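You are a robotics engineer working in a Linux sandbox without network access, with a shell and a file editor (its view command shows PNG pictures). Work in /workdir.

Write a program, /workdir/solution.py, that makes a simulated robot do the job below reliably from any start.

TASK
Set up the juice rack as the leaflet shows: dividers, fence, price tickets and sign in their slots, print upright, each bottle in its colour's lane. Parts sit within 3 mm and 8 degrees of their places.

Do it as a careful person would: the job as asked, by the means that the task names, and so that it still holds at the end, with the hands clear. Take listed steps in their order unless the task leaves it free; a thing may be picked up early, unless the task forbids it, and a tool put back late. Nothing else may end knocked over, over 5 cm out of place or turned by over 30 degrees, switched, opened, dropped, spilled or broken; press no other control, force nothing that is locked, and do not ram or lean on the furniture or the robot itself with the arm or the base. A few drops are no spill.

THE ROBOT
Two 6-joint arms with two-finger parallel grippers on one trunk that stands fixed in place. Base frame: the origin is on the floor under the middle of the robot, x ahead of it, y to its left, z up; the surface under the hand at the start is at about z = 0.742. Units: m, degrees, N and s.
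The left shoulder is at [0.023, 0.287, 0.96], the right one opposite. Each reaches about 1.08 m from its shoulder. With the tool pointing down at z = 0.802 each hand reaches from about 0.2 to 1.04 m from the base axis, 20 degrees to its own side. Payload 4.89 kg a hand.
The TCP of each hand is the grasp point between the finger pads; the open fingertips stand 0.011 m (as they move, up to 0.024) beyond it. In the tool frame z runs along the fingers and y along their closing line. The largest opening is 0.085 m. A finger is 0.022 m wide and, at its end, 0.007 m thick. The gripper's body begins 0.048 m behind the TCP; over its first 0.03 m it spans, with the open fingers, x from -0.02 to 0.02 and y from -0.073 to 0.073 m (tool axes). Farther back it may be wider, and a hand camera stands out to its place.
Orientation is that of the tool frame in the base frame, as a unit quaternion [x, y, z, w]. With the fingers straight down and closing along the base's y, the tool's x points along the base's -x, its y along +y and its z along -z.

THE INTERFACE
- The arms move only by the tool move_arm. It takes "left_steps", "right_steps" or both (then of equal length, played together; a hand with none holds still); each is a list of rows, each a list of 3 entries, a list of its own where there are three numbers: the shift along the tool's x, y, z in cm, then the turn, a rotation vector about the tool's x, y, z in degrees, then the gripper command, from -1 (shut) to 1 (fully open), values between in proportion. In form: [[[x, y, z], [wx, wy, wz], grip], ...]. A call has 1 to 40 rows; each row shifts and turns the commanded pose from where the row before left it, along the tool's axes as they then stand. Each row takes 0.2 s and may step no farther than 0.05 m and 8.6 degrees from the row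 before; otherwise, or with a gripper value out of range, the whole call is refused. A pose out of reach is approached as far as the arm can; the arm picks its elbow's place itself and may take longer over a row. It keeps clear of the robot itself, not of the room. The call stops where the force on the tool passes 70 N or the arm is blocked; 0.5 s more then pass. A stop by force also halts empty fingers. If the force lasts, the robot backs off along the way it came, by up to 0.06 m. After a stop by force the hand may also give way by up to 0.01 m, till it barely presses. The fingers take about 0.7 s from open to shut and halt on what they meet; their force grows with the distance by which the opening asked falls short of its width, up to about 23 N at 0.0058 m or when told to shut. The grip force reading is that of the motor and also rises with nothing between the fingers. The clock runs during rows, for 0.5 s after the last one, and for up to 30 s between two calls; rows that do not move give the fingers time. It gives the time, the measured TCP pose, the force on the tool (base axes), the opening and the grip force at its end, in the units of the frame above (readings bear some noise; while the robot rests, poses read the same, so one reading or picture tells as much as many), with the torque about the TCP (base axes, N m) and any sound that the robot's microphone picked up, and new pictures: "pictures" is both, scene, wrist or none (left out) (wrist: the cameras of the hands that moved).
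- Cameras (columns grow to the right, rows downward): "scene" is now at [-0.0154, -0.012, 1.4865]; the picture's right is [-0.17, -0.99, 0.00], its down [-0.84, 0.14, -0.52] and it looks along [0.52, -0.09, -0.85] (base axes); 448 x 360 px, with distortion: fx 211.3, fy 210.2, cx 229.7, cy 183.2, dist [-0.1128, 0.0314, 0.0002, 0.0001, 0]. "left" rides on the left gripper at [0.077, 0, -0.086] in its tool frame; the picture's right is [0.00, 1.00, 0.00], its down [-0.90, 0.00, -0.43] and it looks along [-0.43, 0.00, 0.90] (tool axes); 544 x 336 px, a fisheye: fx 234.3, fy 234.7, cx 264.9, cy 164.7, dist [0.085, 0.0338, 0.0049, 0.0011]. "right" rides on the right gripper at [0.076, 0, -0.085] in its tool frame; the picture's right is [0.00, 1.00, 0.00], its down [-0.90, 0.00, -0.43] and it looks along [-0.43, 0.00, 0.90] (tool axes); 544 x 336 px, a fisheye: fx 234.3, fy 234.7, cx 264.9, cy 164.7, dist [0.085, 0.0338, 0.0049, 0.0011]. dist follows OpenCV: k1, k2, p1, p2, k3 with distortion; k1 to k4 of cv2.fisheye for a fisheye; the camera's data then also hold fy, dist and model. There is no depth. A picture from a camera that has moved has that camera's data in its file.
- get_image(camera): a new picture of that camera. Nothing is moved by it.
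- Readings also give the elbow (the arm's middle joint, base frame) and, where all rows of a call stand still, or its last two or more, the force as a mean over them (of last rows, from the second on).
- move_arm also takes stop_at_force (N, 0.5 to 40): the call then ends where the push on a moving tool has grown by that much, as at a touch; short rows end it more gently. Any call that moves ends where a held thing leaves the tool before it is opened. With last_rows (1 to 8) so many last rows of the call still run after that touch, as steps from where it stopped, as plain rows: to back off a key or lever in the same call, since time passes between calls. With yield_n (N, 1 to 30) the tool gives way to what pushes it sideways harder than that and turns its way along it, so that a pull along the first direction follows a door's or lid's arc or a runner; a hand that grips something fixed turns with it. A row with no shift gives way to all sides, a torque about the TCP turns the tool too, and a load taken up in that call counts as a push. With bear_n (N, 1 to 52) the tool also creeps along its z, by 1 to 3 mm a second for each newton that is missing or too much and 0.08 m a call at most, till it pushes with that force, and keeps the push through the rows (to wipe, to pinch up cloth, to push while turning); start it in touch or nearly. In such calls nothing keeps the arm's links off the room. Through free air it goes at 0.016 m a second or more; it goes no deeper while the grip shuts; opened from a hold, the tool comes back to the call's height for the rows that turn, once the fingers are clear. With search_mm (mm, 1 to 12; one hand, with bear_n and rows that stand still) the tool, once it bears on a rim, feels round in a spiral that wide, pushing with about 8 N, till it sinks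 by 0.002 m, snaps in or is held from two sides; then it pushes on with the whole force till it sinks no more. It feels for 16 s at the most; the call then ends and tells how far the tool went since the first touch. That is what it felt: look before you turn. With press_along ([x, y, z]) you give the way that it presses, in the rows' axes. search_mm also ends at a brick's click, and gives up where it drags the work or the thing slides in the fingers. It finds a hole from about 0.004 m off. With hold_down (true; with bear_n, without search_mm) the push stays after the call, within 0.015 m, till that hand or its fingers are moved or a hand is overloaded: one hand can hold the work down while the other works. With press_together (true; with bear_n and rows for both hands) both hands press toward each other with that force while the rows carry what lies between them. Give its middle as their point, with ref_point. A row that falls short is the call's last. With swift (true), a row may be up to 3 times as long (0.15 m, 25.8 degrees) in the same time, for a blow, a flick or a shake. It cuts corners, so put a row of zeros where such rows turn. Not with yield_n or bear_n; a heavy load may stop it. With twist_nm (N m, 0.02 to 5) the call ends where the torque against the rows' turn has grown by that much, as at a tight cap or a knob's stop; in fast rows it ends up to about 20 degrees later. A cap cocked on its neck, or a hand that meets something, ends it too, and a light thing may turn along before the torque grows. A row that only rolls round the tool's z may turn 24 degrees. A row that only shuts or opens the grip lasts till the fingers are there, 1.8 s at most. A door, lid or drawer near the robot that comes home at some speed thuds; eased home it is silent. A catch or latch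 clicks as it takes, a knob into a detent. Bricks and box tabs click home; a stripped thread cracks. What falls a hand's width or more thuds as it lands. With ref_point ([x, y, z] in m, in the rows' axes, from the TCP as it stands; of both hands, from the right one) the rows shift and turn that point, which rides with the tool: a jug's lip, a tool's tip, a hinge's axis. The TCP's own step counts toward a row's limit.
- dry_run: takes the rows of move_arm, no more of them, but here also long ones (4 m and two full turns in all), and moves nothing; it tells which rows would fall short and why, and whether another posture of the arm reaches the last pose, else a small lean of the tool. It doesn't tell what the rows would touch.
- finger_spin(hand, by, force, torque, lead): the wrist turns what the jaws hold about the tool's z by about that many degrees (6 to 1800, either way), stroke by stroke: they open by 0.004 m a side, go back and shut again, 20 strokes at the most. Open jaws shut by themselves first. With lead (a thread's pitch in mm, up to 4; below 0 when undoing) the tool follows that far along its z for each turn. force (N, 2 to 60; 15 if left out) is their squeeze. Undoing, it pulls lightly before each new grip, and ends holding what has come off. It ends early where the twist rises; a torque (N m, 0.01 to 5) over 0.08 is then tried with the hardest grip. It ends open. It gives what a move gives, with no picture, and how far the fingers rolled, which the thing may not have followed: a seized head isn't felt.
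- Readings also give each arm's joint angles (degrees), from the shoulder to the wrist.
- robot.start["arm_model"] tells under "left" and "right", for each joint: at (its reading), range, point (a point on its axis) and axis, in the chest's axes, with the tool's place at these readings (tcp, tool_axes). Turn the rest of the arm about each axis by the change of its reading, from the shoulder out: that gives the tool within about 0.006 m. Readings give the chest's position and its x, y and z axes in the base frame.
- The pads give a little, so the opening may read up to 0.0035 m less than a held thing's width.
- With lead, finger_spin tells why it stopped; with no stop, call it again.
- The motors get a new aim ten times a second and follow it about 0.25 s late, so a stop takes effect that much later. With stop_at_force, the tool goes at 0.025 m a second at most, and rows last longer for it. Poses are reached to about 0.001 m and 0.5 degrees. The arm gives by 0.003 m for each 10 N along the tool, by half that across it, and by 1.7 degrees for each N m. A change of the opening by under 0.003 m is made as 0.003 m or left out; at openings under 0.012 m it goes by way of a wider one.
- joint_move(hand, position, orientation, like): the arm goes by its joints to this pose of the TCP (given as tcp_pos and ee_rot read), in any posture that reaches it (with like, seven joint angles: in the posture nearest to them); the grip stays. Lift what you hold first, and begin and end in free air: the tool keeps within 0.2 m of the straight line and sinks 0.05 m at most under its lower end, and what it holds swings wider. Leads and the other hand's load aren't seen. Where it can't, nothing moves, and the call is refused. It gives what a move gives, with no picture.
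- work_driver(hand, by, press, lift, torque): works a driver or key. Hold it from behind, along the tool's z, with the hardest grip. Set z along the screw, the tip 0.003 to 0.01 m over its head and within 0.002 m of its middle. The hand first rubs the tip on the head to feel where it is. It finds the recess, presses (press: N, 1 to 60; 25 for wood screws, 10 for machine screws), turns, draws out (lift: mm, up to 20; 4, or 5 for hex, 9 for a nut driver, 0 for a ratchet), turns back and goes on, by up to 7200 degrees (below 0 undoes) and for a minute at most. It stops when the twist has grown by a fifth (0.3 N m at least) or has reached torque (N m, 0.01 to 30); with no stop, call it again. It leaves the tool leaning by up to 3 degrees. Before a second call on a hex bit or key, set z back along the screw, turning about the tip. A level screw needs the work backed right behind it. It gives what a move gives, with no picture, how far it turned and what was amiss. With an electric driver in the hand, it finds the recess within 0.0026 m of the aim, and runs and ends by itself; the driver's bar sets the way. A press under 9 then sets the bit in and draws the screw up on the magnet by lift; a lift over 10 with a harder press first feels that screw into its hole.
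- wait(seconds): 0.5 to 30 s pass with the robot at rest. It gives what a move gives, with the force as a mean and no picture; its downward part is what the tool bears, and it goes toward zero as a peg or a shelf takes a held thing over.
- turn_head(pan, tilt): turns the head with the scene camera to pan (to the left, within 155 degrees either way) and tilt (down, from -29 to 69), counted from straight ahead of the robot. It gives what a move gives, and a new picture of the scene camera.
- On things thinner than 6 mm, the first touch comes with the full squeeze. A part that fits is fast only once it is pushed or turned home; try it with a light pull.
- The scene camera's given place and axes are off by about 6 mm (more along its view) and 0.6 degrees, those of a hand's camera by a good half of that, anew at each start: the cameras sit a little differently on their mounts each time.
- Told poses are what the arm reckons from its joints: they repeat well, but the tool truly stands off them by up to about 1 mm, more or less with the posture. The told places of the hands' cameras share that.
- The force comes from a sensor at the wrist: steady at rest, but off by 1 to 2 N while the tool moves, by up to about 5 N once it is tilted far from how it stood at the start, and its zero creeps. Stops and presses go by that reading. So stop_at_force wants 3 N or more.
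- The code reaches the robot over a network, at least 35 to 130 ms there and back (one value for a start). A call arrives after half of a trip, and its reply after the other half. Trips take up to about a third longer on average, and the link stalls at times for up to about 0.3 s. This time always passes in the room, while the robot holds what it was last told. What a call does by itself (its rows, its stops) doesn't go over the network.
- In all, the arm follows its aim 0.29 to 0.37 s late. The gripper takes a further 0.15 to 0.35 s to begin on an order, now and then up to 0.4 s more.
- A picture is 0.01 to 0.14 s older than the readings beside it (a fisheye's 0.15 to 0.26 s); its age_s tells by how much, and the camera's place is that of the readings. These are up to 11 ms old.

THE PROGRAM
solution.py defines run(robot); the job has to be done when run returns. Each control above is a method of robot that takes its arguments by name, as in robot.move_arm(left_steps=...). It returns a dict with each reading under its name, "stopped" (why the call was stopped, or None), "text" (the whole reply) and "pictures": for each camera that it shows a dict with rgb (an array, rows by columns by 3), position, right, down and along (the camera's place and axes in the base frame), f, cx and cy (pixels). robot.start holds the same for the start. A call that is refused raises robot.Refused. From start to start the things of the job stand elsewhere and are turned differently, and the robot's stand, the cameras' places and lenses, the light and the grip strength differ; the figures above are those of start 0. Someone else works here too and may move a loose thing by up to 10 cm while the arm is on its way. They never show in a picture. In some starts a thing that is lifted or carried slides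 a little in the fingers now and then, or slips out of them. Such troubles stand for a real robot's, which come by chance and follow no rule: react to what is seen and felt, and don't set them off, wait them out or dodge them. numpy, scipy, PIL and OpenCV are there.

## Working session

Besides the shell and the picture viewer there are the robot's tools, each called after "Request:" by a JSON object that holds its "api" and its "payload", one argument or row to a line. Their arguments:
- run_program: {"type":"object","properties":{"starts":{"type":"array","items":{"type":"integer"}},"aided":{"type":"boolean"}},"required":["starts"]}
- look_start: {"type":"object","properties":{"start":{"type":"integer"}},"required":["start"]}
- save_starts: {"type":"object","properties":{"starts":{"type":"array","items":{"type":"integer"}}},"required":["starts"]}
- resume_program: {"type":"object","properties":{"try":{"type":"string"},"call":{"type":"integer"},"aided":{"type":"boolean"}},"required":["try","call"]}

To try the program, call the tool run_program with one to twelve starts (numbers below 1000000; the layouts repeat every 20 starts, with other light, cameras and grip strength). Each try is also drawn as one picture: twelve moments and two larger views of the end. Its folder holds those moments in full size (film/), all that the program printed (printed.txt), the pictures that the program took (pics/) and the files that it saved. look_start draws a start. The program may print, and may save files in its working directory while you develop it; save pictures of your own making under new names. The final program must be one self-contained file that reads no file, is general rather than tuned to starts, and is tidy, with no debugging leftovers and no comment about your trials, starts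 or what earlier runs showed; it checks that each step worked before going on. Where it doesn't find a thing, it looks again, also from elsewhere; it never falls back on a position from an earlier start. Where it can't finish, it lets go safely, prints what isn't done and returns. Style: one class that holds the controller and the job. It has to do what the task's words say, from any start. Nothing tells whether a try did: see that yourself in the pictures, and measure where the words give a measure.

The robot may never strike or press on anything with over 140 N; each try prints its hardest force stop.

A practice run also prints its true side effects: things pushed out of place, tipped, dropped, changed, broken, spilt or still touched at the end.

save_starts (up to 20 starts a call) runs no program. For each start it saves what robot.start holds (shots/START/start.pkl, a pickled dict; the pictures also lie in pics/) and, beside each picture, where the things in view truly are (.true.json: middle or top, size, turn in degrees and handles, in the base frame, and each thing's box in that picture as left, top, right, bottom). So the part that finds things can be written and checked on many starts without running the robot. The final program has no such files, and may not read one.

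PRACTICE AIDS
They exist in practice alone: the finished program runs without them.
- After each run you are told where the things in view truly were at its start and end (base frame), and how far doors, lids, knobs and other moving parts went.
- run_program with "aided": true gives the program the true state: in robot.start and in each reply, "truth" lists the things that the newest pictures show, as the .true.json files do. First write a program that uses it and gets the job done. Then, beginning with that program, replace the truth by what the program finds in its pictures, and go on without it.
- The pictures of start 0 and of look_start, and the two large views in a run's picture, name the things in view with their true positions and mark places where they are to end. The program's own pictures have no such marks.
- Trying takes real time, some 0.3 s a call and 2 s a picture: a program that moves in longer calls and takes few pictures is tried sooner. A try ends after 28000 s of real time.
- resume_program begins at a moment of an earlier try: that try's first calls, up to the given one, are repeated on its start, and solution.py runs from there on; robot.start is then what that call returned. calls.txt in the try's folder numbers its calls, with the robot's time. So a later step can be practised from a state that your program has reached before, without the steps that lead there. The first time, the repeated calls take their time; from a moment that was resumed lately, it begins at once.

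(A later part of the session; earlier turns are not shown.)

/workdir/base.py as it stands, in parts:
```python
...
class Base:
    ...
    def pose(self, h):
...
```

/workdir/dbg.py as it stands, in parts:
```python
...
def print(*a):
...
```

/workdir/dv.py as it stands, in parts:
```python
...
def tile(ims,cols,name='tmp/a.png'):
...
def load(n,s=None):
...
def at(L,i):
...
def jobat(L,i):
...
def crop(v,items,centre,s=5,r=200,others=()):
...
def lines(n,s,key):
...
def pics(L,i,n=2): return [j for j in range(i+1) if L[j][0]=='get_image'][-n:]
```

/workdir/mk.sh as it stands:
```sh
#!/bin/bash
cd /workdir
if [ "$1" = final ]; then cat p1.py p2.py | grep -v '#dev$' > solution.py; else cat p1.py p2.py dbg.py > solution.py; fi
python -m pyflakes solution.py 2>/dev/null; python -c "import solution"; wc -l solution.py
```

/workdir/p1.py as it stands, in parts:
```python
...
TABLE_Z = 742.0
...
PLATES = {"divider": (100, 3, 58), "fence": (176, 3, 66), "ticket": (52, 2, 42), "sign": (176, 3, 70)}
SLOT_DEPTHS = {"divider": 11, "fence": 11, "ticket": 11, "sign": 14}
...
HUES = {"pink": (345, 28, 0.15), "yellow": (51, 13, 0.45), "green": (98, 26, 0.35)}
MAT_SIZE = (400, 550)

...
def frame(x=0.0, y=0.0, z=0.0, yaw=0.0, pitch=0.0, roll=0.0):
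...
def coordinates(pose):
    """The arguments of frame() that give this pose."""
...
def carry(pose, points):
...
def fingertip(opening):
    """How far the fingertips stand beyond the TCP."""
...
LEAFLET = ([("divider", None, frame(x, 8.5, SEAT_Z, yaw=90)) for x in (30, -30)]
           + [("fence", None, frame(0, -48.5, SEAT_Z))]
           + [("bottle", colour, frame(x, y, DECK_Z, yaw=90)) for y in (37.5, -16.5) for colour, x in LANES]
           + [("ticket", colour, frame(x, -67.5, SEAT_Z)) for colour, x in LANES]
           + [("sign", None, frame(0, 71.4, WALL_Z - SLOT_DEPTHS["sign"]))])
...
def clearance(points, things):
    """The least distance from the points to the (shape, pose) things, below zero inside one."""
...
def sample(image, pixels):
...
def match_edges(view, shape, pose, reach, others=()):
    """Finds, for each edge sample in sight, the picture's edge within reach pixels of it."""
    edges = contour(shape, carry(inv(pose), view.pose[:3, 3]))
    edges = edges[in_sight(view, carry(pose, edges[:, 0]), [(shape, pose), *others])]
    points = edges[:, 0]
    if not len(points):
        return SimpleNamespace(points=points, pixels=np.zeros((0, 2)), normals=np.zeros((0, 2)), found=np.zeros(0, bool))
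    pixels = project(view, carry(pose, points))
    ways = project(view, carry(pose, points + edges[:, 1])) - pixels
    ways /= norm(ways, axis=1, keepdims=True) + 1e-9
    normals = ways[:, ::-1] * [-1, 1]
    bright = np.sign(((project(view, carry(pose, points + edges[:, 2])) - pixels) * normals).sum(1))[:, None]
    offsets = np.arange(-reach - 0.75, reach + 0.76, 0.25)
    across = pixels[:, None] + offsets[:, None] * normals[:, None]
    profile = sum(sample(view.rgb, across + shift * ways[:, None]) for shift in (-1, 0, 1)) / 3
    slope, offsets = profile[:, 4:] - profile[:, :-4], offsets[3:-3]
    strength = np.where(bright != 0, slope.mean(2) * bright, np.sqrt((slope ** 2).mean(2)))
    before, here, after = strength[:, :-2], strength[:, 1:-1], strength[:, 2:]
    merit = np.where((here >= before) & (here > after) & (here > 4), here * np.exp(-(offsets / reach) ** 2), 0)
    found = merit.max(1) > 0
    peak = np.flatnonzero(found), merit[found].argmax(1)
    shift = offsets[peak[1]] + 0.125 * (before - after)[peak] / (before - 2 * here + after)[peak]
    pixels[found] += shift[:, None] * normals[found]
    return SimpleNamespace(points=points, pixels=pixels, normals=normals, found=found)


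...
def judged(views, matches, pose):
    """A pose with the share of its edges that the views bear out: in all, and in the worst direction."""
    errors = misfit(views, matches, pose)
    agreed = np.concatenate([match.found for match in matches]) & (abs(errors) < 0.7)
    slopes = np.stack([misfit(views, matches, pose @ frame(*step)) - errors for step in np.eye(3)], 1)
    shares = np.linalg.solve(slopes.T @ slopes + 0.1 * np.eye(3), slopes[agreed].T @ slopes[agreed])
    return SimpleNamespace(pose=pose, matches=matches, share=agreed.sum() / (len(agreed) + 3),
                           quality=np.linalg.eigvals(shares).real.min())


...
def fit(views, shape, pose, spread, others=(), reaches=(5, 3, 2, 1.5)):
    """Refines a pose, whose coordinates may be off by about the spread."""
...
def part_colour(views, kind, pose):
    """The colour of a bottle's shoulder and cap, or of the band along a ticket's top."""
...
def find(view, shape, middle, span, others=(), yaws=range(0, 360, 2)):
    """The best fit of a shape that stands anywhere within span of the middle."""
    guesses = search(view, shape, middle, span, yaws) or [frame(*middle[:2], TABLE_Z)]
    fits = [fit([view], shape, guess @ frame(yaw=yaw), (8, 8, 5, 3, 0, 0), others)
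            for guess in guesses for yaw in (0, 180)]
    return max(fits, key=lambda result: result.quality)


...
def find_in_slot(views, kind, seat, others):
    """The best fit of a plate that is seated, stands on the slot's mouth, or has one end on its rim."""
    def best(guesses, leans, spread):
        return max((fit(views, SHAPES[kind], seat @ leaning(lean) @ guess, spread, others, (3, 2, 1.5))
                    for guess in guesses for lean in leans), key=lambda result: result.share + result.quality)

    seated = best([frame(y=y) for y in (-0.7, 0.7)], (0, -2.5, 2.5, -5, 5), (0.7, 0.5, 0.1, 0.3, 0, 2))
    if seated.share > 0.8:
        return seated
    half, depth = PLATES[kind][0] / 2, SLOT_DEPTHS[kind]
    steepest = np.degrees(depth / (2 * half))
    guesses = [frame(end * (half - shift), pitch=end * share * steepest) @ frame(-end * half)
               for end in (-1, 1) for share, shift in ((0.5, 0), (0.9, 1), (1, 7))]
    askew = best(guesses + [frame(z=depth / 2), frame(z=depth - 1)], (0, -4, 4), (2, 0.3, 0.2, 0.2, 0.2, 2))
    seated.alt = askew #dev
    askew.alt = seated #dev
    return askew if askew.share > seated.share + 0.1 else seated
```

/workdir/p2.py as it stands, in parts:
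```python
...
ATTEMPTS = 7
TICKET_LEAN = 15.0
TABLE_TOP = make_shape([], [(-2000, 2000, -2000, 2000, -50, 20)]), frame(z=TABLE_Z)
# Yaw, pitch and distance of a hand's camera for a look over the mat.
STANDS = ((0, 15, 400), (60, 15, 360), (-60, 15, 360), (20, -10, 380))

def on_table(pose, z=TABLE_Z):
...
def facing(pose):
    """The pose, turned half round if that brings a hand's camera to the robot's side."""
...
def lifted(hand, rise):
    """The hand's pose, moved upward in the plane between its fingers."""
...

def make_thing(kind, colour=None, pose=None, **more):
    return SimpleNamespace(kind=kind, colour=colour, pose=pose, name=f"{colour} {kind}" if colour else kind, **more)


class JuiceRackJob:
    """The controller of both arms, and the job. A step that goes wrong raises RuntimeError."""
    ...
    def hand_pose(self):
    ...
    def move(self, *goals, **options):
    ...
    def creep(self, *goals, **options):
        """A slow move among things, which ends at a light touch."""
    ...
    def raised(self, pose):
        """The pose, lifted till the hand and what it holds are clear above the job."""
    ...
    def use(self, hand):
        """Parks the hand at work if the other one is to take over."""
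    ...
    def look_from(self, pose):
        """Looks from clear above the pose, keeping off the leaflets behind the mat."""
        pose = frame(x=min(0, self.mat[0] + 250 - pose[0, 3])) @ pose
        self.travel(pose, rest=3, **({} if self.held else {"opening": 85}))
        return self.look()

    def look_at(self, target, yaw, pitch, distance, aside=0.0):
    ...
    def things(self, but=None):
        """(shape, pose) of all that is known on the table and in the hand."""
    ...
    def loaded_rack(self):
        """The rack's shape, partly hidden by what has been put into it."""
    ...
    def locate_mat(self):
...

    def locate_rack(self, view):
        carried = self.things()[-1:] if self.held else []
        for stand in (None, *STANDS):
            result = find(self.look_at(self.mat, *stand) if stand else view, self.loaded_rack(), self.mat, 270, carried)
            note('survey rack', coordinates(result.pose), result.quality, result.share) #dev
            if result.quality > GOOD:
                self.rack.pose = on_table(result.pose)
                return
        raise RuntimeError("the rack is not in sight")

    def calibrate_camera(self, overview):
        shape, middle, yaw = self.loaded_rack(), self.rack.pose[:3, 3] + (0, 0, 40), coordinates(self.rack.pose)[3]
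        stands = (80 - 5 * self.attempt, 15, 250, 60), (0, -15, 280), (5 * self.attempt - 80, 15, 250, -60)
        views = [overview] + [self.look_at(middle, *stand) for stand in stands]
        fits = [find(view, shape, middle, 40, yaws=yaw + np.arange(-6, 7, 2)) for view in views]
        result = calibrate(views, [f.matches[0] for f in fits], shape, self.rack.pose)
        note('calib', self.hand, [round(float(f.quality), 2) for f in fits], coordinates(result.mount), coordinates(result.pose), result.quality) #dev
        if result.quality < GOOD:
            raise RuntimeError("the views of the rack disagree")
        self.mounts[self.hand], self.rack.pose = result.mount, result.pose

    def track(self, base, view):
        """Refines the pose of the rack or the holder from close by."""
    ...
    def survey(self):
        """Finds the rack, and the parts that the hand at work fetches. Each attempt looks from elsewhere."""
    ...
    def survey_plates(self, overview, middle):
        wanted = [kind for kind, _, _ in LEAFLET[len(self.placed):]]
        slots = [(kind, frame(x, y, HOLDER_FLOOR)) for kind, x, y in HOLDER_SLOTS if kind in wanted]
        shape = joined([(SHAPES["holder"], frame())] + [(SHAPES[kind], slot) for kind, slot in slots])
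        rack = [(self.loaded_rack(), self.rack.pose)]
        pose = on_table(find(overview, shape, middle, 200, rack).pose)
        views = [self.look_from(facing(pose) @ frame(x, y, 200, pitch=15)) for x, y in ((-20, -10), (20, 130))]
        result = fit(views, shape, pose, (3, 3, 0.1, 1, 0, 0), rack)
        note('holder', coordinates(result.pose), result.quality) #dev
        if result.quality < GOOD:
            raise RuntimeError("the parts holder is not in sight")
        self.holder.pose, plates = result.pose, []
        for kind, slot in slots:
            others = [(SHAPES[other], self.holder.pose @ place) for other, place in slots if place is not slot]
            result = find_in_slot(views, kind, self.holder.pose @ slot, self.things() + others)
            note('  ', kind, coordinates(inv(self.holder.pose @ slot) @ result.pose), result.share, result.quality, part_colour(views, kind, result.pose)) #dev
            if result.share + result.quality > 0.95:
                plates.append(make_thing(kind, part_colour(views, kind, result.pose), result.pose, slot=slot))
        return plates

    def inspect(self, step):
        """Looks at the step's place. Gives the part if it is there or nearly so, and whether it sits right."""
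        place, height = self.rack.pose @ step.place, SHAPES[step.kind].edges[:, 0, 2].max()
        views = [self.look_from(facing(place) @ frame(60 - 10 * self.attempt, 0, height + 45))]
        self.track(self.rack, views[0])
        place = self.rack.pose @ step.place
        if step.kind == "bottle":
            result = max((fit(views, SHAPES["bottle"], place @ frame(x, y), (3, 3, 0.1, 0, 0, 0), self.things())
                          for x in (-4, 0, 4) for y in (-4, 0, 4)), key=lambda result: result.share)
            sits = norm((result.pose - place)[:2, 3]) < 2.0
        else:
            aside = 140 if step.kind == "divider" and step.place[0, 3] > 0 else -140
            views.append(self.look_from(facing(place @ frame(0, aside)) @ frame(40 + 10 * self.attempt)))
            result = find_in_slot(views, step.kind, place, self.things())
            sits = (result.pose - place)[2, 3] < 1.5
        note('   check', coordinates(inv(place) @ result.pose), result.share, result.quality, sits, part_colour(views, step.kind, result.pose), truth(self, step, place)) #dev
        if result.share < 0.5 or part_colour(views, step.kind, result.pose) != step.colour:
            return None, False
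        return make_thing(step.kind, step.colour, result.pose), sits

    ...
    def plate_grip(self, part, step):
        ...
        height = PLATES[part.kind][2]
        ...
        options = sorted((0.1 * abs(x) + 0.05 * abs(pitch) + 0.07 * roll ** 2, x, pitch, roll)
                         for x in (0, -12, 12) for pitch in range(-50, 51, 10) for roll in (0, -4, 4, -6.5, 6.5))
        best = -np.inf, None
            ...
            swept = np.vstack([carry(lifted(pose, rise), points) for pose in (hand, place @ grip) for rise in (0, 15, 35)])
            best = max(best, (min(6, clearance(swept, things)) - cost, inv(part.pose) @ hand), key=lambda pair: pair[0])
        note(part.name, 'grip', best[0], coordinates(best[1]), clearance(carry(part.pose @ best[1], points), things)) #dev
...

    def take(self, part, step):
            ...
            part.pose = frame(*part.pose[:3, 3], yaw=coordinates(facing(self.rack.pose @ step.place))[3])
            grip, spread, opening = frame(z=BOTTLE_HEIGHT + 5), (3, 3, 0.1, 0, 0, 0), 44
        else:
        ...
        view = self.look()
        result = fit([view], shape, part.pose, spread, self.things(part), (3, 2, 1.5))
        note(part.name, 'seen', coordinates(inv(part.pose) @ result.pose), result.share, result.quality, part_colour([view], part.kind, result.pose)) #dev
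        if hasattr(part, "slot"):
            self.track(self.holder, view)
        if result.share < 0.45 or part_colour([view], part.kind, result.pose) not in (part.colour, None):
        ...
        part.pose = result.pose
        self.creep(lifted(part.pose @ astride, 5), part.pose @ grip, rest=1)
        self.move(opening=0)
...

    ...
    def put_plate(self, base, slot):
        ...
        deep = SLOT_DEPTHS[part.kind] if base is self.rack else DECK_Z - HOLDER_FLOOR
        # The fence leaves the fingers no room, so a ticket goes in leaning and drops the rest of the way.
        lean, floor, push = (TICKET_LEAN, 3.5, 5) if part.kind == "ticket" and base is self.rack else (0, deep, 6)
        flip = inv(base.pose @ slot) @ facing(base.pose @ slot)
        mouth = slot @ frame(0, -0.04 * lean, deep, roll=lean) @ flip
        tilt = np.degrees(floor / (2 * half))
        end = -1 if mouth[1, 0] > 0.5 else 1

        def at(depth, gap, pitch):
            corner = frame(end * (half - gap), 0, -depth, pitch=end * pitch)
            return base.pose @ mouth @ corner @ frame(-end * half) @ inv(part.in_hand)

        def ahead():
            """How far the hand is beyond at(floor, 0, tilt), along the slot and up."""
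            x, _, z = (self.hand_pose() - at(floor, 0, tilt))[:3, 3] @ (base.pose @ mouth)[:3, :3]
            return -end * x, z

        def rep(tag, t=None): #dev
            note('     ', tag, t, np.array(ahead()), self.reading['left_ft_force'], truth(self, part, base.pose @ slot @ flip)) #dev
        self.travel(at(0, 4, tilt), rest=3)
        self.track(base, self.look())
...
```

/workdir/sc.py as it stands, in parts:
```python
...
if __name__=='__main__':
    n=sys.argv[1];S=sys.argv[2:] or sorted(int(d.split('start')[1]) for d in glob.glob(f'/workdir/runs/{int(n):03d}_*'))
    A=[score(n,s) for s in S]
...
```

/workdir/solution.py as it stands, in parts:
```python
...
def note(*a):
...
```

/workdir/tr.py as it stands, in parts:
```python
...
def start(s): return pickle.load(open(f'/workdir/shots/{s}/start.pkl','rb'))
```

View /workdir/tmp/a.png

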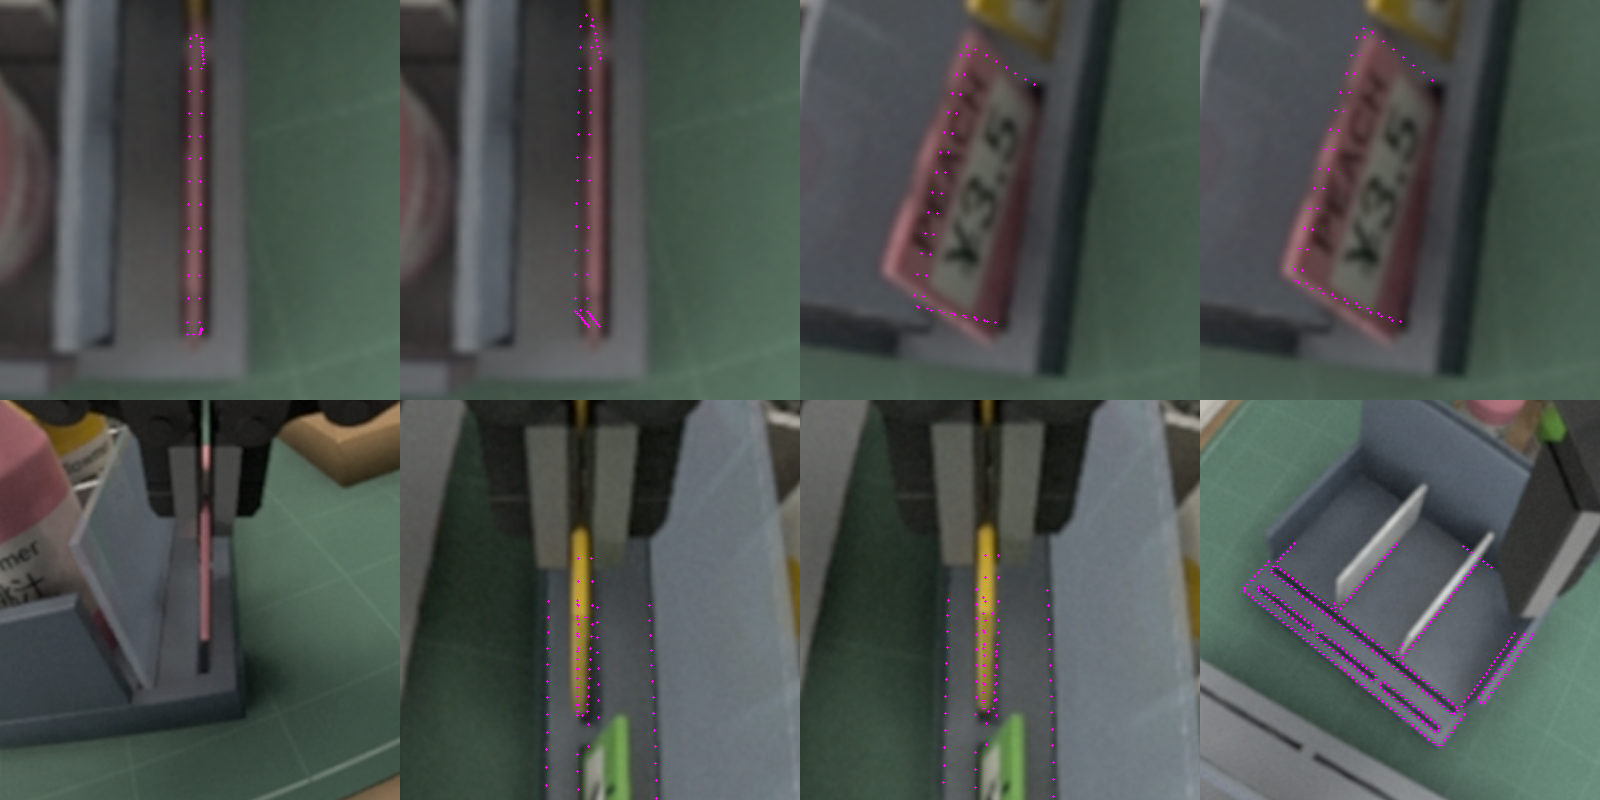

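```bash
cd /workdir && python - <<'E'
s=open('p1.py').read()
def rep(a,b):
    global s
    assert s.count(a)==1,(s.count(a),a)
    s=s.replace(a,b)
rep('''    profile = sum(sample(view.rgb, across + shift * ways[:, None]) for shift in (-1, 0, 1)) / 3
''','''    profiles = np.array([sample(view.rgb, across + shift * ways[:, None]) for shift in (-2, -1, 0, 1, 2)])
    profile, unevenness = profiles.mean(0), np.sqrt(profiles.var(0).mean(2))[:, 3:-3]
''')
rep("(here > after) & (here > 4), here","(here > after) & (here > np.maximum(4, UN * (unevenness - 2))), here")
rep("MAT_SIZE =","import os; UN = float(os.environ.get('UN', 4)) #dev\nMAT_SIZE =")
rep("((0.5, 0), (0.9, 1), (1, 7))","((0.5, 0), (0.9, 2), (1, 5), (1, 8))")
rep("    if seated.share > 0.8:\n","    if seated.merit > 1.4:\n")
rep("key=lambda result: result.share + result.quality)","key=lambda result: result.merit)")
rep("askew.share > seated.share + 0.1","askew.merit > seated.merit + 0.1")
rep('''    return SimpleNamespace(pose=pose, matches=matches, share=agreed.sum() / (len(agreed) + 3),
                           quality=np.linalg.eigvals(shares).real.min())''','''    share, quality = agreed.sum() / (len(agreed) + 3), np.linalg.eigvals(shares).real.min()
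    return SimpleNamespace(pose=pose, matches=matches, share=share, quality=quality, merit=share + quality)''')
open('p1.py','w').write(s)
E
./mk.sh; cat > t8.py <<'E'
from dv import *
from multiprocessing import Pool
def job(s):
    L=load(13,s);out=[]
    for i,l in lines(13,s,' check '):
        if L[i][1]['camera']!='left' or 'True' not in l: continue
        j=jobat(L,i);V=[at(L,k)[0] for k in pics(L,i)];k,c,p=LEAFLET[len(j.placed)];seat=j.rack.pose@p
        half=PLATES[k][0]/2;end=1 if i%2 else -1
        g=frame(end*(half-4),pitch=end*np.degrees(SLOT_DEPTHS[k]/2/half))@frame(-end*half)
        for tag,se in (('seated',seat),('fake',seat@inv(g))):
            r=find_in_slot(V,k,se,j.things());a=(inv(se)@r.pose)[2,3]>1.5;o=getattr(r,'alt',None)
            out.append((k,tag,s,i,(o if a else r).merit,(r if a else o).merit if o else 0,a))
    return out
if __name__=='__main__':
    O=sum(Pool(2).map(job,(5,6,8,10,11,13,14,15)),[])
    for k in PLATES:
        for tag in ('seated','fake'):
            o=[x for x in O if x[:2]==(k,tag)]
            print(k,tag,len(o),'seat',np.percentile([x[4] for x in o],[0,20,50,80,100]),'wrong',[(*x[2:4],round(float(x[4]),2),round(float(x[5]),2)) for x in o if x[6]==(tag=='seated')][:5])
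E
export OMP_NUM_THREADS=1 OPENBLAS_NUM_THREADS=1; for u in 0 4 8; do echo UN $u; UN=$u python t8.py; done
```

```text
957 solution.py
UN 0
divider seated 16 seat [1.38 1.65 1.79 1.89 1.97] wrong []
divider fake 16 seat [0.79 0.81 1.   1.13 1.18] wrong []
fence seated 9 seat [0.35 1.61 1.79 1.92 1.97] wrong []
fence fake 9 seat [0.33 0.72 0.87 0.9  0.97] wrong []
ticket seated 25 seat [0.64 1.44 1.65 1.82 1.95] wrong [(15, 229, 0.98, 1.31)]
ticket fake 25 seat [0.64 0.85 1.05 1.12 1.32] wrong [(15, 229, 1.12, 1.01)]
sign seated 8 seat [1.3  1.63 1.83 1.91 1.96] wrong []
sign fake 8 seat [0.88 0.94 0.99 1.05 1.1 ] wrong []
UN 4
divider seated 16 seat [1.03 1.26 1.45 1.55 1.79] wrong []
divider fake 16 seat [0.68 0.71 0.86 0.93 1.09] wrong []
fence seated 9 seat [0.27 1.38 1.49 1.64 1.83] wrong []
fence fake 9 seat [0.25 0.67 0.82 0.85 0.87] wrong [(8, 67, 0.25, 0.27)]
ticket seated 25 seat [0.35 0.93 1.03 1.15 1.44] wrong [(15, 229, 0.43, 1.11)]
ticket fake 25 seat [0.3  0.4  0.47 0.54 0.74] wrong [(15, 229, 0.5, 0.57)]
sign seated 8 seat [1.04 1.41 1.58 1.67 1.72] wrong []
sign fake 8 seat [0.73 0.79 0.91 0.95 0.98] wrong []
UN 8
divider seated 16 seat [0.89 1.15 1.27 1.34 1.58] wrong []
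divider fake 16 seat [0.54 0.61 0.71 0.86 1.03] wrong [(6, 34, 1.03, 1.05)]
fence seated 9 seat [0.23 1.28 1.37 1.42 1.59] wrong []
fence fake 9 seat [0.23 0.61 0.71 0.78 0.85] wrong [(8, 67, 0.23, 0.25)]
ticket seated 25 seat [0.24 0.8  0.87 0.96 1.05] wrong [(15, 229, 0.35, 0.97)]
ticket fake 25 seat [0.29 0.31 0.35 0.41 0.56] wrong [(10, 247, 0.29, 0.38), (15, 229, 0.44, 0.53)]
sign seated 8 seat [0.72 1.21 1.39 1.53 1.56] wrong []
sign fake 8 seat [0.58 0.71 0.78 0.84 0.93] wrong []
```

```bash
cd /workdir && cat > ed.py <<'E'
class F:
    def __init__(s,n): s.n='/workdir/'+n;s.s=open(s.n).read()
    def __enter__(s): return s
    def __call__(s,a,b):
        assert s.s.count(a)==1,(s.s.count(a),a)
        s.s=s.s.replace(a,b)
    def between(s,a,b,new):
        assert s.s.count(a)==1,(s.s.count(a),a)
        i=s.s.index(a);j=s.s.index(b,i+1) if b else len(s.s);s.s=s.s[:i]+new+s.s[j:]
    def __exit__(s,t,*a):
        if t is None: open(s.n,'w').write(s.s)
E
python - <<'E'
from ed import F
with F('p1.py') as r:
    r('''    profiles = np.array([sample(view.rgb, across + shift * ways[:, None]) for shift in (-2, -1, 0, 1, 2)])
    profile, unevenness = profiles.mean(0), np.sqrt(profiles.var(0).mean(2))[:, 3:-3]
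''','''    profile = sum(sample(view.rgb, across + shift * ways[:, None]) for shift in (-1, 0, 1)) / 3
''')
    r("(here > np.maximum(4, UN * (unevenness - 2)))","(here > 4)")
    r("import os; UN = float(os.environ.get('UN', 4)) #dev\n","")
    r("seated.merit > 1.4:","seated.merit > 1.45:")
    r("askew.merit > seated.merit + 0.1","askew.merit > seated.merit")
with F('p2.py') as r:
    r("TICKET_LEAN = 15.0\n",'TICKET_LEAN = 15.0\nSHOULDERS = {"left": (23, 287), "right": (23, -287)}\nREACH = 795.0\n')
    r('''keeping off the leaflets behind the mat."""
        pose = frame(x=min(0, self.mat[0] + 250 - pose[0, 3])) @ pose
''','''keeping within reach and off the leaflets behind the mat."""
        pose = frame(x=min(0, self.mat[0] + 250 - pose[0, 3])) @ pose
        to_wrist = carry(pose, (0, 0, 250))[:2] - SHOULDERS[self.hand]
        pose = frame(*to_wrist * min(0, REACH / norm(to_wrist) - 1)) @ pose
''')
    r.between("    def locate_rack","    def calibrate_camera",'''    def locate_rack(self, view):
        """Looks for the rack till two views in a row agree on its place."""
        for stand in STANDS:
            before = self.rack.pose
            result = find(view, self.loaded_rack(), self.mat, 270, self.things()[-1:] if self.held else [])
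            note('survey rack', coordinates(result.pose), result.quality, result.share) #dev
            if result.merit > 0.9:
                self.rack.pose = on_table(result.pose)
                if before is not None and abs(coordinates(inv(before) @ result.pose)).max() < 15:
                    return
            view = self.look_at(self.mat if self.rack.pose is None else self.rack.pose[:3, 3], *stand)
        raise RuntimeError("the rack is not in sight")

''')
    r('''        if result.share < 0.5 or part_colour(views, step.kind, result.pose) != step.colour:
            return None, False
        return make_thing(step.kind, step.colour, result.pose), sits''','''        if result.merit < 0.95 or part_colour(views, step.kind, result.pose) != step.colour:
            return None, False
        return make_thing(step.kind, step.colour, result.pose), sits and result.merit > 1.15''')
    r("result.share + result.quality > 0.95","result.merit > 0.95")
    r("BOTTLE_HEIGHT + 5)","BOTTLE_HEIGHT + 8)")
    r.between('''        result = fit([view], shape, part.pose, spread''',"        self.creep(lifted(part.pose @ astride",'''        if part.slot is not None:
            before = self.holder.pose
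            self.track(self.holder, view)
            for plate in self.stock:
                if plate.slot is not None:
                    plate.pose = self.holder.pose @ inv(before) @ plate.pose
        result = fit([view], shape, part.pose, spread, self.things(part), (3, 2, 1.5))
        note(part.name, 'seen', coordinates(inv(part.pose) @ result.pose), result.share, result.quality, part_colour([view], part.kind, result.pose)) #dev
        if result.share > 0.5 and part_colour([view], part.kind, result.pose) in (part.colour, None):
            part.pose = result.pose
        elif part.slot is None:
            raise RuntimeError(f"the {part.name} is not where it was")
''')
    r('''def make_thing(kind, colour=None, pose=None, **more):
    return SimpleNamespace(kind=kind, colour=colour, pose=pose, name=f"{colour} {kind}" if colour else kind, **more)''',
'''def make_thing(kind, colour=None, pose=None, slot=None, **more):
    """A thing on the table, with its slot if it stands in the holder, or a step of the leaflet."""
    name = f"{colour} {kind}" if colour else kind
    return SimpleNamespace(kind=kind, colour=colour, name=name, pose=pose, slot=slot, **more)''')
    r('if hasattr(part, "slot"):\n            self.put_plate','if part.slot is not None:\n            self.put_plate')
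    r("for roll in (0, -4, 4, -6.5, 6.5))","for roll in (0, -4, 4, -8, 8, -13, 13))")
    r("            best = max(best, (min(6, clearance(swept, things)) - cost, inv(part.pose) @ hand), key=lambda pair: pair[0])",
      "            room = clearance(swept, things)\n            best = max(best, (min(6, room, 5 * room - 8) - cost, inv(part.pose) @ hand), key=lambda pair: pair[0])")
    r("# The fence leaves the fingers no room,","# The bottles leave an upright hand no room,")
    r.between("        mouth = slot @ frame(0, -0.04","        def rep(",'''        tilt = np.degrees(floor / (2 * half))
        gripped_at = carry(inv(part.in_hand), (0, 0, 7 - fingertip(0)))[0]
        end = -1 if (slot @ flip)[1, 0] > 0.5 or gripped_at < -half / 4 else 1

        def at(depth, gap, pitch):
            edge = slot @ frame(0, 0.015 * lean, deep - depth, roll=lean) @ flip
            corner = frame(end * (half - gap), pitch=end * pitch)
            return base.pose @ edge @ corner @ frame(-end * half) @ inv(part.in_hand)

        def ahead():
            """How far the hand is beyond at(floor, 0, tilt), along the slot and up."""
            x, _, z = (self.hand_pose() - at(floor, 0, tilt))[:3, 3] @ (base.pose @ slot @ flip)[:3, :3]
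            return -end * x, z

''')
with F('p1.py') as r:
    r('''    return max(fits, key=lambda result: result.quality)''','''    return max(fits, key=lambda result: result.merit)''')
E
./mk.sh; cat > tmp/s2.py <<'E'
def _collect(self):
    rng=np.random.default_rng(int(self.robot.start['left_tcp_pos'][1]*1e4)%1000)
    self.locate_mat();self.use('left');self.survey()
    for kind,colour,place in LEAFLET:
        if kind=='bottle': continue
        step=make_thing(kind,colour,place=place)
        try:
            part=next(p for p in self.stock if p.name==step.name);self.take(part,step)
            side=rng.choice([-1,1])
            if rng.random()<0.7:
                self.move(lifted(self.aim,rng.uniform(15,45))@frame(rng.uniform(-3,3),0,0,roll=side*rng.uniform(3,5))@frame(0,side*rng.uniform(-7,1)),pace=20)
            else:
                a=self.raised(self.aim);b=self.raised(facing(self.rack.pose@place)@inv(part.in_hand));u=rng.uniform(0,.9)
                self.move(a,frame(*coordinates(a)*(1-u)+coordinates(b)*u)@frame(roll=side*3),pace=25)
            self.held=None;self.move(opening=30,rest=3)
            target=np.r_[self.hand_pose()[:2,3],TABLE_Z+20]
            for st in ((0,15,250,-110),(0,15,250,110),(0,-15,270,0),(70,15,250,-60)): self.look_at(target,*st)
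            note('DROP',step.name,'|',*target)
        except (RuntimeError,StopIteration) as e:
            note('fail',step.name,e)
            if self.held: self.held=None;self.move(opening=30)
JuiceRackJob.run=_collect
E
cat tmp/s2.py >> solution.py
```

```text
971 solution.py
```

Request:
{"api": "run_program", "payload": {
  "starts": [18,19,1,2,3,7],
  "aided": true
}}

```text
start 18: the program ran to its end; ended at 240 s after 125 calls; force stops 0; side effects: none; picture: runs/016_start18/film.png
truly, at the start (base frame, m): grey juice rack middle [0.396, 0.023, 0.804], turned 161.0 degrees; red sign middle [0.486, 0.26, 0.781], turned 1.0 degrees; clear fence middle [0.487, 0.215, 0.779], turned 1.0 degrees; white divider middle [0.526, 0.171, 0.775], turned 1.0 degrees; white divider middle [0.413, 0.168, 0.775], turned 1.0 degrees; pink price ticket middle [0.323, 0.167, 0.767], turned 1.0 degrees; yellow price ticket middle [0.341, 0.257, 0.767], turned 1.0 degrees; green price ticket middle [0.342, 0.212, 0.767], turned 1.0 degrees; pink juice bottle middle [0.528, -0.141, 0.803], turned -107.0 degrees; pink juice bottle middle [0.402, -0.207, 0.803], turned -98.0 degrees; yellow juice bottle middle [0.465, -0.207, 0.803], turned -90.0 degrees; yellow juice bottle middle [0.402, -0.141, 0.803], turned -64.0 degrees; green juice bottle middle [0.528, -0.207, 0.803], turned -73.0 degrees; green juice bottle middle [0.465, -0.141, 0.803], turned -81.0 degrees; silver foot middle [0.564, 0.345, 0.761], turned 90.0 degrees; red ticket holder middle [0.572, 0.432, 0.766], turned -180.0 degrees
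truly, at the end (base frame, m): grey juice rack middle [0.396, 0.023, 0.804], turned 161.0 degrees; red sign middle [0.489, 0.252, 0.789], turned 1.0 degrees; clear fence middle [0.487, 0.176, 0.766], turned -5.0 degrees; white divider middle [0.525, 0.196, 0.759], turned 1.0 degrees; white divider middle [0.514, 0.126, 0.755], turned -74.0 degrees; pink price ticket middle [0.453, 0.114, 0.743], turned -30.0 degrees; yellow price ticket middle [0.331, 0.232, 0.76], turned 23.0 degrees; green price ticket middle [0.344, 0.195, 0.759], turned 7.0 degrees; pink juice bottle middle [0.528, -0.141, 0.803], turned -107.0 degrees; pink juice bottle middle [0.402, -0.207, 0.803], turned -98.0 degrees; yellow juice bottle middle [0.465, -0.207, 0.803], turned -90.0 degrees; yellow juice bottle middle [0.402, -0.141, 0.803], turned -64.0 degrees; green juice bottle middle [0.528, -0.207, 0.803], turned -73.0 degrees; green juice bottle middle [0.465, -0.141, 0.803], turned -81.0 degrees; silver foot middle [0.564, 0.345, 0.761], turned 90.0 degrees; grey parts holder middle [0.437, 0.214, 0.75], turned -89.0 degrees
real 339

start 19: the program ran to its end; ended at 248 s after 126 calls; force stops 0; side effects: none; picture: runs/016_start19/film.png
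truly, at the start (base frame, m): grey juice rack middle [0.55, -0.086, 0.804], turned 155.0 degrees; red sign middle [0.519, 0.165, 0.781], turned 0.0 degrees; clear fence middle [0.519, 0.12, 0.779], turned 0.0 degrees; white divider middle [0.557, 0.075, 0.775], turned 0.0 degrees; white divider middle [0.444, 0.075, 0.775], turned 0.0 degrees; pink price ticket middle [0.354, 0.075, 0.767], turned 0.0 degrees; yellow price ticket middle [0.374, 0.165, 0.767], turned 0.0 degrees; green price ticket middle [0.374, 0.12, 0.767], turned 0.0 degrees; pink juice bottle middle [0.532, -0.247, 0.803], turned -107.0 degrees; pink juice bottle middle [0.406, -0.313, 0.803], turned -98.0 degrees; yellow juice bottle middle [0.469, -0.313, 0.803], turned -90.0 degrees; yellow juice bottle middle [0.406, -0.247, 0.803], turned -64.0 degrees; green juice bottle middle [0.532, -0.313, 0.803], turned -73.0 degrees; green juice bottle middle [0.469, -0.247, 0.803], turned -81.0 degrees; grey parts holder middle [0.469, 0.12, 0.75], turned -90.0 degrees; orange t-shirt middle [0.681, -0.48, 0.762], its own corners (two of the hem, then the upper outer ends) [[0.63, -0.503, 0.743], [0.685, -0.474, 0.742], [0.713, -0.542, 0.741], [0.637, -0.365, 0.741]], the middle of its top edge [0.726, -0.445, 0.742], 22% lying open
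truly, at the end (base frame, m): grey juice rack middle [0.55, -0.086, 0.804], turned 155.0 degrees; red sign middle [0.52, 0.165, 0.781], turned 0.0 degrees; clear fence middle [0.512, 0.117, 0.785], turned 0.0 degrees; white divider middle [0.558, 0.037, 0.759], turned -5.0 degrees; white divider middle [0.445, 0.075, 0.781], turned -1.0 degrees; pink price ticket middle [0.352, 0.101, 0.759], turned 0.0 degrees; yellow price ticket middle [0.373, 0.165, 0.767], turned 0.0 degrees; green price ticket middle [0.471, 0.029, 0.752], turned 10.0 degrees; pink juice bottle middle [0.532, -0.247, 0.803], turned -107.0 degrees; pink juice bottle middle [0.406, -0.313, 0.803], turned -98.0 degrees; yellow juice bottle middle [0.469, -0.313, 0.803], turned -90.0 degrees; yellow juice bottle middle [0.406, -0.247, 0.803], turned -64.0 degrees; green juice bottle middle [0.532, -0.313, 0.803], turned -73.0 degrees; green juice bottle middle [0.469, -0.247, 0.803], turned -81.0 degrees; silver foot middle [0.564, 0.245, 0.761], turned 90.0 degrees; grey parts holder middle [0.469, 0.12, 0.75], turned -90.0 degrees
real 350

start 1: the program ran to its end; ended at 200 s after 102 calls; force stops 0; side effects: none; picture: runs/016_start1/film.png
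truly, at the start (base frame, m): grey juice rack middle [0.385, -0.03, 0.804], turned -22.0 degrees; red sign middle [0.469, 0.215, 0.781], turned 0.0 degrees; clear fence middle [0.469, 0.17, 0.779], turned 0.0 degrees; white divider middle [0.507, 0.125, 0.775], turned 0.0 degrees; white divider middle [0.394, 0.125, 0.775], turned 0.0 degrees; pink price ticket middle [0.304, 0.125, 0.767], turned 0.0 degrees; yellow price ticket middle [0.324, 0.215, 0.767], turned 0.0 degrees; green price ticket middle [0.324, 0.17, 0.767], turned 0.0 degrees; pink juice bottle middle [0.51, -0.19, 0.803], turned -107.0 degrees; pink juice bottle middle [0.383, -0.255, 0.803], turned -98.0 degrees; yellow juice bottle middle [0.446, -0.256, 0.803], turned -90.0 degrees; yellow juice bottle middle [0.384, -0.189, 0.803], turned -64.0 degrees; green juice bottle middle [0.509, -0.256, 0.803], turned -73.0 degrees; green juice bottle middle [0.447, -0.19, 0.803], turned -81.0 degrees; orange t-shirt middle [0.631, -0.43, 0.762], its own corners (two of the hem, then the upper outer ends) [[0.58, -0.453, 0.743], [0.635, -0.424, 0.742], [0.663, -0.492, 0.741], [0.587, -0.315, 0.741]], the middle of its top edge [0.676, -0.395, 0.742], 22% lying open; price stand leaflet middle [0.79, 0.415, 0.873], turned -90.0 degrees
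truly, at the end (base frame, m): grey juice rack middle [0.385, -0.03, 0.804], turned -22.0 degrees; red sign middle [0.467, 0.25, 0.767], turned 4.0 degrees; clear fence middle [0.469, 0.172, 0.779], turned 0.0 degrees; white divider middle [0.506, 0.147, 0.773], turned 0.0 degrees; white divider middle [0.393, 0.146, 0.773], turned 0.0 degrees; pink price ticket middle [0.304, 0.123, 0.773], turned -1.0 degrees; yellow price ticket middle [0.327, 0.192, 0.76], turned 0.0 degrees; green price ticket middle [0.324, 0.17, 0.767], turned 0.0 degrees; pink juice bottle middle [0.51, -0.19, 0.803], turned -107.0 degrees; pink juice bottle middle [0.383, -0.255, 0.803], turned -98.0 degrees; yellow juice bottle middle [0.446, -0.256, 0.803], turned -90.0 degrees; yellow juice bottle middle [0.384, -0.189, 0.803], turned -64.0 degrees; green juice bottle middle [0.509, -0.256, 0.803], turned -73.0 degrees; green juice bottle middle [0.447, -0.19, 0.803], turned -81.0 degrees; silver foot middle [0.514, 0.295, 0.761], turned 90.0 degrees; red ticket holder middle [0.522, 0.382, 0.766], turned 180.0 degrees
real 277

start 2: the program ran to its end; ended at 236 s after 124 calls; force stops 0; side effects: none; picture: runs/016_start2/film.png
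truly, at the start (base frame, m): grey juice rack middle [0.539, -0.025, 0.804], turned 100.0 degrees; red sign middle [0.469, 0.215, 0.781], turned 0.0 degrees; clear fence middle [0.469, 0.17, 0.779], turned 0.0 degrees; white divider middle [0.507, 0.125, 0.775], turned 0.0 degrees; white divider middle [0.394, 0.125, 0.775], turned 0.0 degrees; pink price ticket middle [0.304, 0.125, 0.767], turned 0.0 degrees; yellow price ticket middle [0.324, 0.215, 0.767], turned 0.0 degrees; green price ticket middle [0.324, 0.17, 0.767], turned 0.0 degrees; pink juice bottle middle [0.476, -0.184, 0.803], turned -107.0 degrees; pink juice bottle middle [0.35, -0.251, 0.803], turned -98.0 degrees; yellow juice bottle middle [0.413, -0.251, 0.803], turned -90.0 degrees; yellow juice bottle middle [0.35, -0.185, 0.803], turned -64.0 degrees; green juice bottle middle [0.476, -0.25, 0.803], turned -73.0 degrees; green juice bottle middle [0.413, -0.185, 0.803], turned -81.0 degrees; orange t-shirt middle [0.631, -0.43, 0.762], its own corners (two of the hem, then the upper outer ends) [[0.58, -0.453, 0.743], [0.635, -0.424, 0.742], [0.663, -0.492, 0.741], [0.587, -0.315, 0.741]], the middle of its top edge [0.676, -0.395, 0.742], 22% lying open; rack leaflet middle [0.775, -0.038, 0.873], turned -90.0 degrees
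truly, at the end (base frame, m): grey juice rack middle [0.539, -0.025, 0.804], turned 100.0 degrees; red sign middle [0.508, 0.124, 0.762], turned 10.0 degrees; clear fence middle [0.47, 0.173, 0.779], turned 0.0 degrees; white divider middle [0.512, 0.099, 0.759], turned 9.0 degrees; white divider middle [0.56, 0.024, 0.759], turned -149.0 degrees; pink price ticket middle [0.312, 0.084, 0.743], turned 3.0 degrees; yellow price ticket middle [0.322, 0.189, 0.759], turned -1.0 degrees; green price ticket middle [0.374, 0.143, 0.759], turned 0.0 degrees; pink juice bottle middle [0.476, -0.184, 0.803], turned -107.0 degrees; pink juice bottle middle [0.35, -0.251, 0.803], turned -98.0 degrees; yellow juice bottle middle [0.413, -0.251, 0.803], turned -90.0 degrees; yellow juice bottle middle [0.35, -0.185, 0.803], turned -64.0 degrees; green juice bottle middle [0.476, -0.25, 0.803], turned -73.0 degrees; green juice bottle middle [0.413, -0.185, 0.803], turned -81.0 degrees; grey parts holder middle [0.419, 0.17, 0.75], turned -90.0 degrees; rack leaflet middle [0.775, -0.038, 0.873], turned -90.0 degrees
real 341

start 3: the program ran to its end; ended at 201 s after 105 calls; force stops 0; side effects: rack header is still touched; picture: runs/016_start3/film.png
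truly, at the start (base frame, m): grey juice rack middle [0.452, -0.087, 0.804], turned 75.0 degrees; red sign middle [0.479, 0.161, 0.781], turned 3.0 degrees; clear fence middle [0.482, 0.116, 0.779], turned 3.0 degrees; white divider middle [0.522, 0.072, 0.775], turned 3.0 degrees; white divider middle [0.409, 0.067, 0.775], turned 3.0 degrees; pink price ticket middle [0.319, 0.063, 0.767], turned 3.0 degrees; yellow price ticket middle [0.335, 0.154, 0.767], turned 3.0 degrees; green price ticket middle [0.337, 0.109, 0.767], turned 3.0 degrees; pink juice bottle middle [0.532, -0.247, 0.803], turned -107.0 degrees; pink juice bottle middle [0.406, -0.313, 0.803], turned -98.0 degrees; yellow juice bottle middle [0.469, -0.313, 0.803], turned -90.0 degrees; yellow juice bottle middle [0.406, -0.247, 0.803], turned -64.0 degrees; green juice bottle middle [0.532, -0.313, 0.803], turned -73.0 degrees; green juice bottle middle [0.469, -0.247, 0.803], turned -81.0 degrees; orange t-shirt middle [0.681, -0.48, 0.762], its own corners (two of the hem, then the upper outer ends) [[0.631, -0.503, 0.743], [0.685, -0.474, 0.742], [0.714, -0.542, 0.741], [0.637, -0.365, 0.741]], the middle of its top edge [0.726, -0.445, 0.742], 22% lying open; bottle tray middle [0.469, -0.28, 0.756], turned -90.0 degrees
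truly, at the end (base frame, m): grey juice rack middle [0.452, -0.087, 0.804], turned 75.0 degrees; red sign middle [0.479, 0.163, 0.781], turned 3.0 degrees; clear fence middle [0.477, 0.126, 0.762], turned 3.0 degrees; white divider middle [0.495, 0.06, 0.759], turned 44.0 degrees; white divider middle [0.397, 0.056, 0.761], turned -13.0 degrees; pink price ticket middle [0.313, 0.065, 0.773], turned 1.0 degrees; yellow price ticket middle [0.351, 0.19, 0.751], turned 2.0 degrees; green price ticket middle [0.332, 0.106, 0.773], turned 4.0 degrees; pink juice bottle middle [0.532, -0.247, 0.803], turned -107.0 degrees; pink juice bottle middle [0.406, -0.313, 0.803], turned -98.0 degrees; yellow juice bottle middle [0.469, -0.313, 0.803], turned -90.0 degrees; yellow juice bottle middle [0.406, -0.247, 0.803], turned -64.0 degrees; green juice bottle middle [0.532, -0.313, 0.803], turned -73.0 degrees; green juice bottle middle [0.469, -0.247, 0.803], turned -81.0 degrees; grey parts holder middle [0.432, 0.113, 0.75], turned -87.0 degrees; silver foot middle [0.564, 0.245, 0.761], turned 90.0 degrees
real 292

start 7: the program ran to its end; ended at 229 s after 114 calls; force stops 0; side effects: rack header is still touched; picture: runs/016_start7/film.png
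truly, at the start (base frame, m): grey juice rack middle [0.493, -0.001, 0.804], turned -88.0 degrees; red sign middle [0.497, 0.242, 0.781], turned -2.0 degrees; clear fence middle [0.495, 0.197, 0.779], turned -2.0 degrees; white divider middle [0.531, 0.15, 0.775], turned -2.0 degrees; white divider middle [0.418, 0.155, 0.775], turned -2.0 degrees; pink price ticket middle [0.328, 0.158, 0.767], turned -2.0 degrees; yellow price ticket middle [0.352, 0.247, 0.767], turned -2.0 degrees; green price ticket middle [0.35, 0.202, 0.767], turned -2.0 degrees; pink juice bottle middle [0.532, -0.147, 0.803], turned -107.0 degrees; pink juice bottle middle [0.406, -0.213, 0.803], turned -98.0 degrees; yellow juice bottle middle [0.469, -0.213, 0.803], turned -90.0 degrees; yellow juice bottle middle [0.406, -0.147, 0.803], turned -64.0 degrees; green juice bottle middle [0.532, -0.213, 0.803], turned -73.0 degrees; green juice bottle middle [0.469, -0.147, 0.803], turned -81.0 degrees; orange t-shirt middle [0.681, -0.38, 0.762], its own corners (two of the hem, then the upper outer ends) [[0.631, -0.403, 0.743], [0.685, -0.374, 0.742], [0.713, -0.442, 0.741], [0.637, -0.265, 0.741]], the middle of its top edge [0.726, -0.345, 0.742], 22% lying open; grey parts holder middle [0.445, 0.199, 0.75], turned -92.0 degrees
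truly, at the end (base frame, m): grey juice rack middle [0.493, -0.001, 0.804], turned -88.0 degrees; red sign middle [0.497, 0.244, 0.781], turned -2.0 degrees; clear fence middle [0.495, 0.219, 0.778], turned -2.0 degrees; white divider middle [0.529, 0.147, 0.781], turned -2.0 degrees; white divider middle [0.418, 0.154, 0.775], turned -2.0 degrees; pink price ticket middle [0.329, 0.152, 0.779], turned -3.0 degrees; yellow price ticket middle [0.36, 0.288, 0.743], turned -1.0 degrees; green price ticket middle [0.347, 0.19, 0.759], turned -11.0 degrees; pink juice bottle middle [0.532, -0.147, 0.803], turned -107.0 degrees; pink juice bottle middle [0.406, -0.213, 0.803], turned -98.0 degrees; yellow juice bottle middle [0.469, -0.213, 0.803], turned -90.0 degrees; yellow juice bottle middle [0.406, -0.147, 0.803], turned -64.0 degrees; green juice bottle middle [0.532, -0.213, 0.803], turned -73.0 degrees; green juice bottle middle [0.469, -0.147, 0.803], turned -81.0 degrees; grey parts holder middle [0.445, 0.198, 0.75], turned -92.0 degrees; silver foot middle [0.564, 0.345, 0.761], turned 90.0 degrees
real 324
```

```bash
cd /workdir && ./mk.sh && cat > mkset.py <<'E'
from dv import *
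D=[]
for n in sys.argv[1:]:
  for d in sorted(glob.glob(f'/workdir/runs/{int(n):03d}_*')):
    s=int(d.split('start')[1]);L=load(n,s)
    for i,l in lines(n,s,'DROP'):
        name=l.split('DROP ')[1].split(' |')[0];target=np.array(l.split('|')[1].split(),float);j=jobat(L,i);kind=name.split()[-1];colour=name.split()[0] if ' ' in name else None
        P=pics(L,i,4);sel=lambda k:[t for t in L[k][2]['truth'] if kind in t['name'] and (colour or '') in t['name'] and 'holder' not in t['name']]
        old=[t['centre'] for k in range(P[0]-9,P[0]-3) for t in sel(k)]
        T=[t for k in P for t in sel(k)];t=max(T,key=lambda t:min(norm(np.subtract(t['centre'],o)) for o in old)-.01*norm(np.array(t['centre'])-target/1000))
        D.append(dict(s=s,i=i,kind=kind,colour=colour,target=target,views=[at(L,k)[0] for k in P],things=j.things(),t=t,rack=j.rack.pose,holder=j.holder.pose))
pickle.dump(D,open('tmp/drops.pkl','wb'))
ims=[]
for k,d in enumerate(D):
    t=d['t'];im=crop(d['views'][2],[],np.array(t['centre'])*1000,2 if d['kind']=='ticket' or d['kind']=='divider' else 1,112);cv2.putText(im,f"{k} {t['tilt']} {round(t['foot_top_z'][0]*1000-742)}-{round(t['foot_top_z'][1]*1000-742)}",(2,14),0,.5,(0,255,255),2);ims.append(im)
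tile(ims,7)
E
python mkset.py 16; grep -h fail runs/016*/notes.txt
```

```text
971 solution.py
[49] fail fence the hand met something on its way
[53] fail green ticket the hand met something on its way
[101] fail pink ticket the pink ticket left the fingers
[105] fail sign the hand met something on its way
[114] fail sign the hand met something on its way
```

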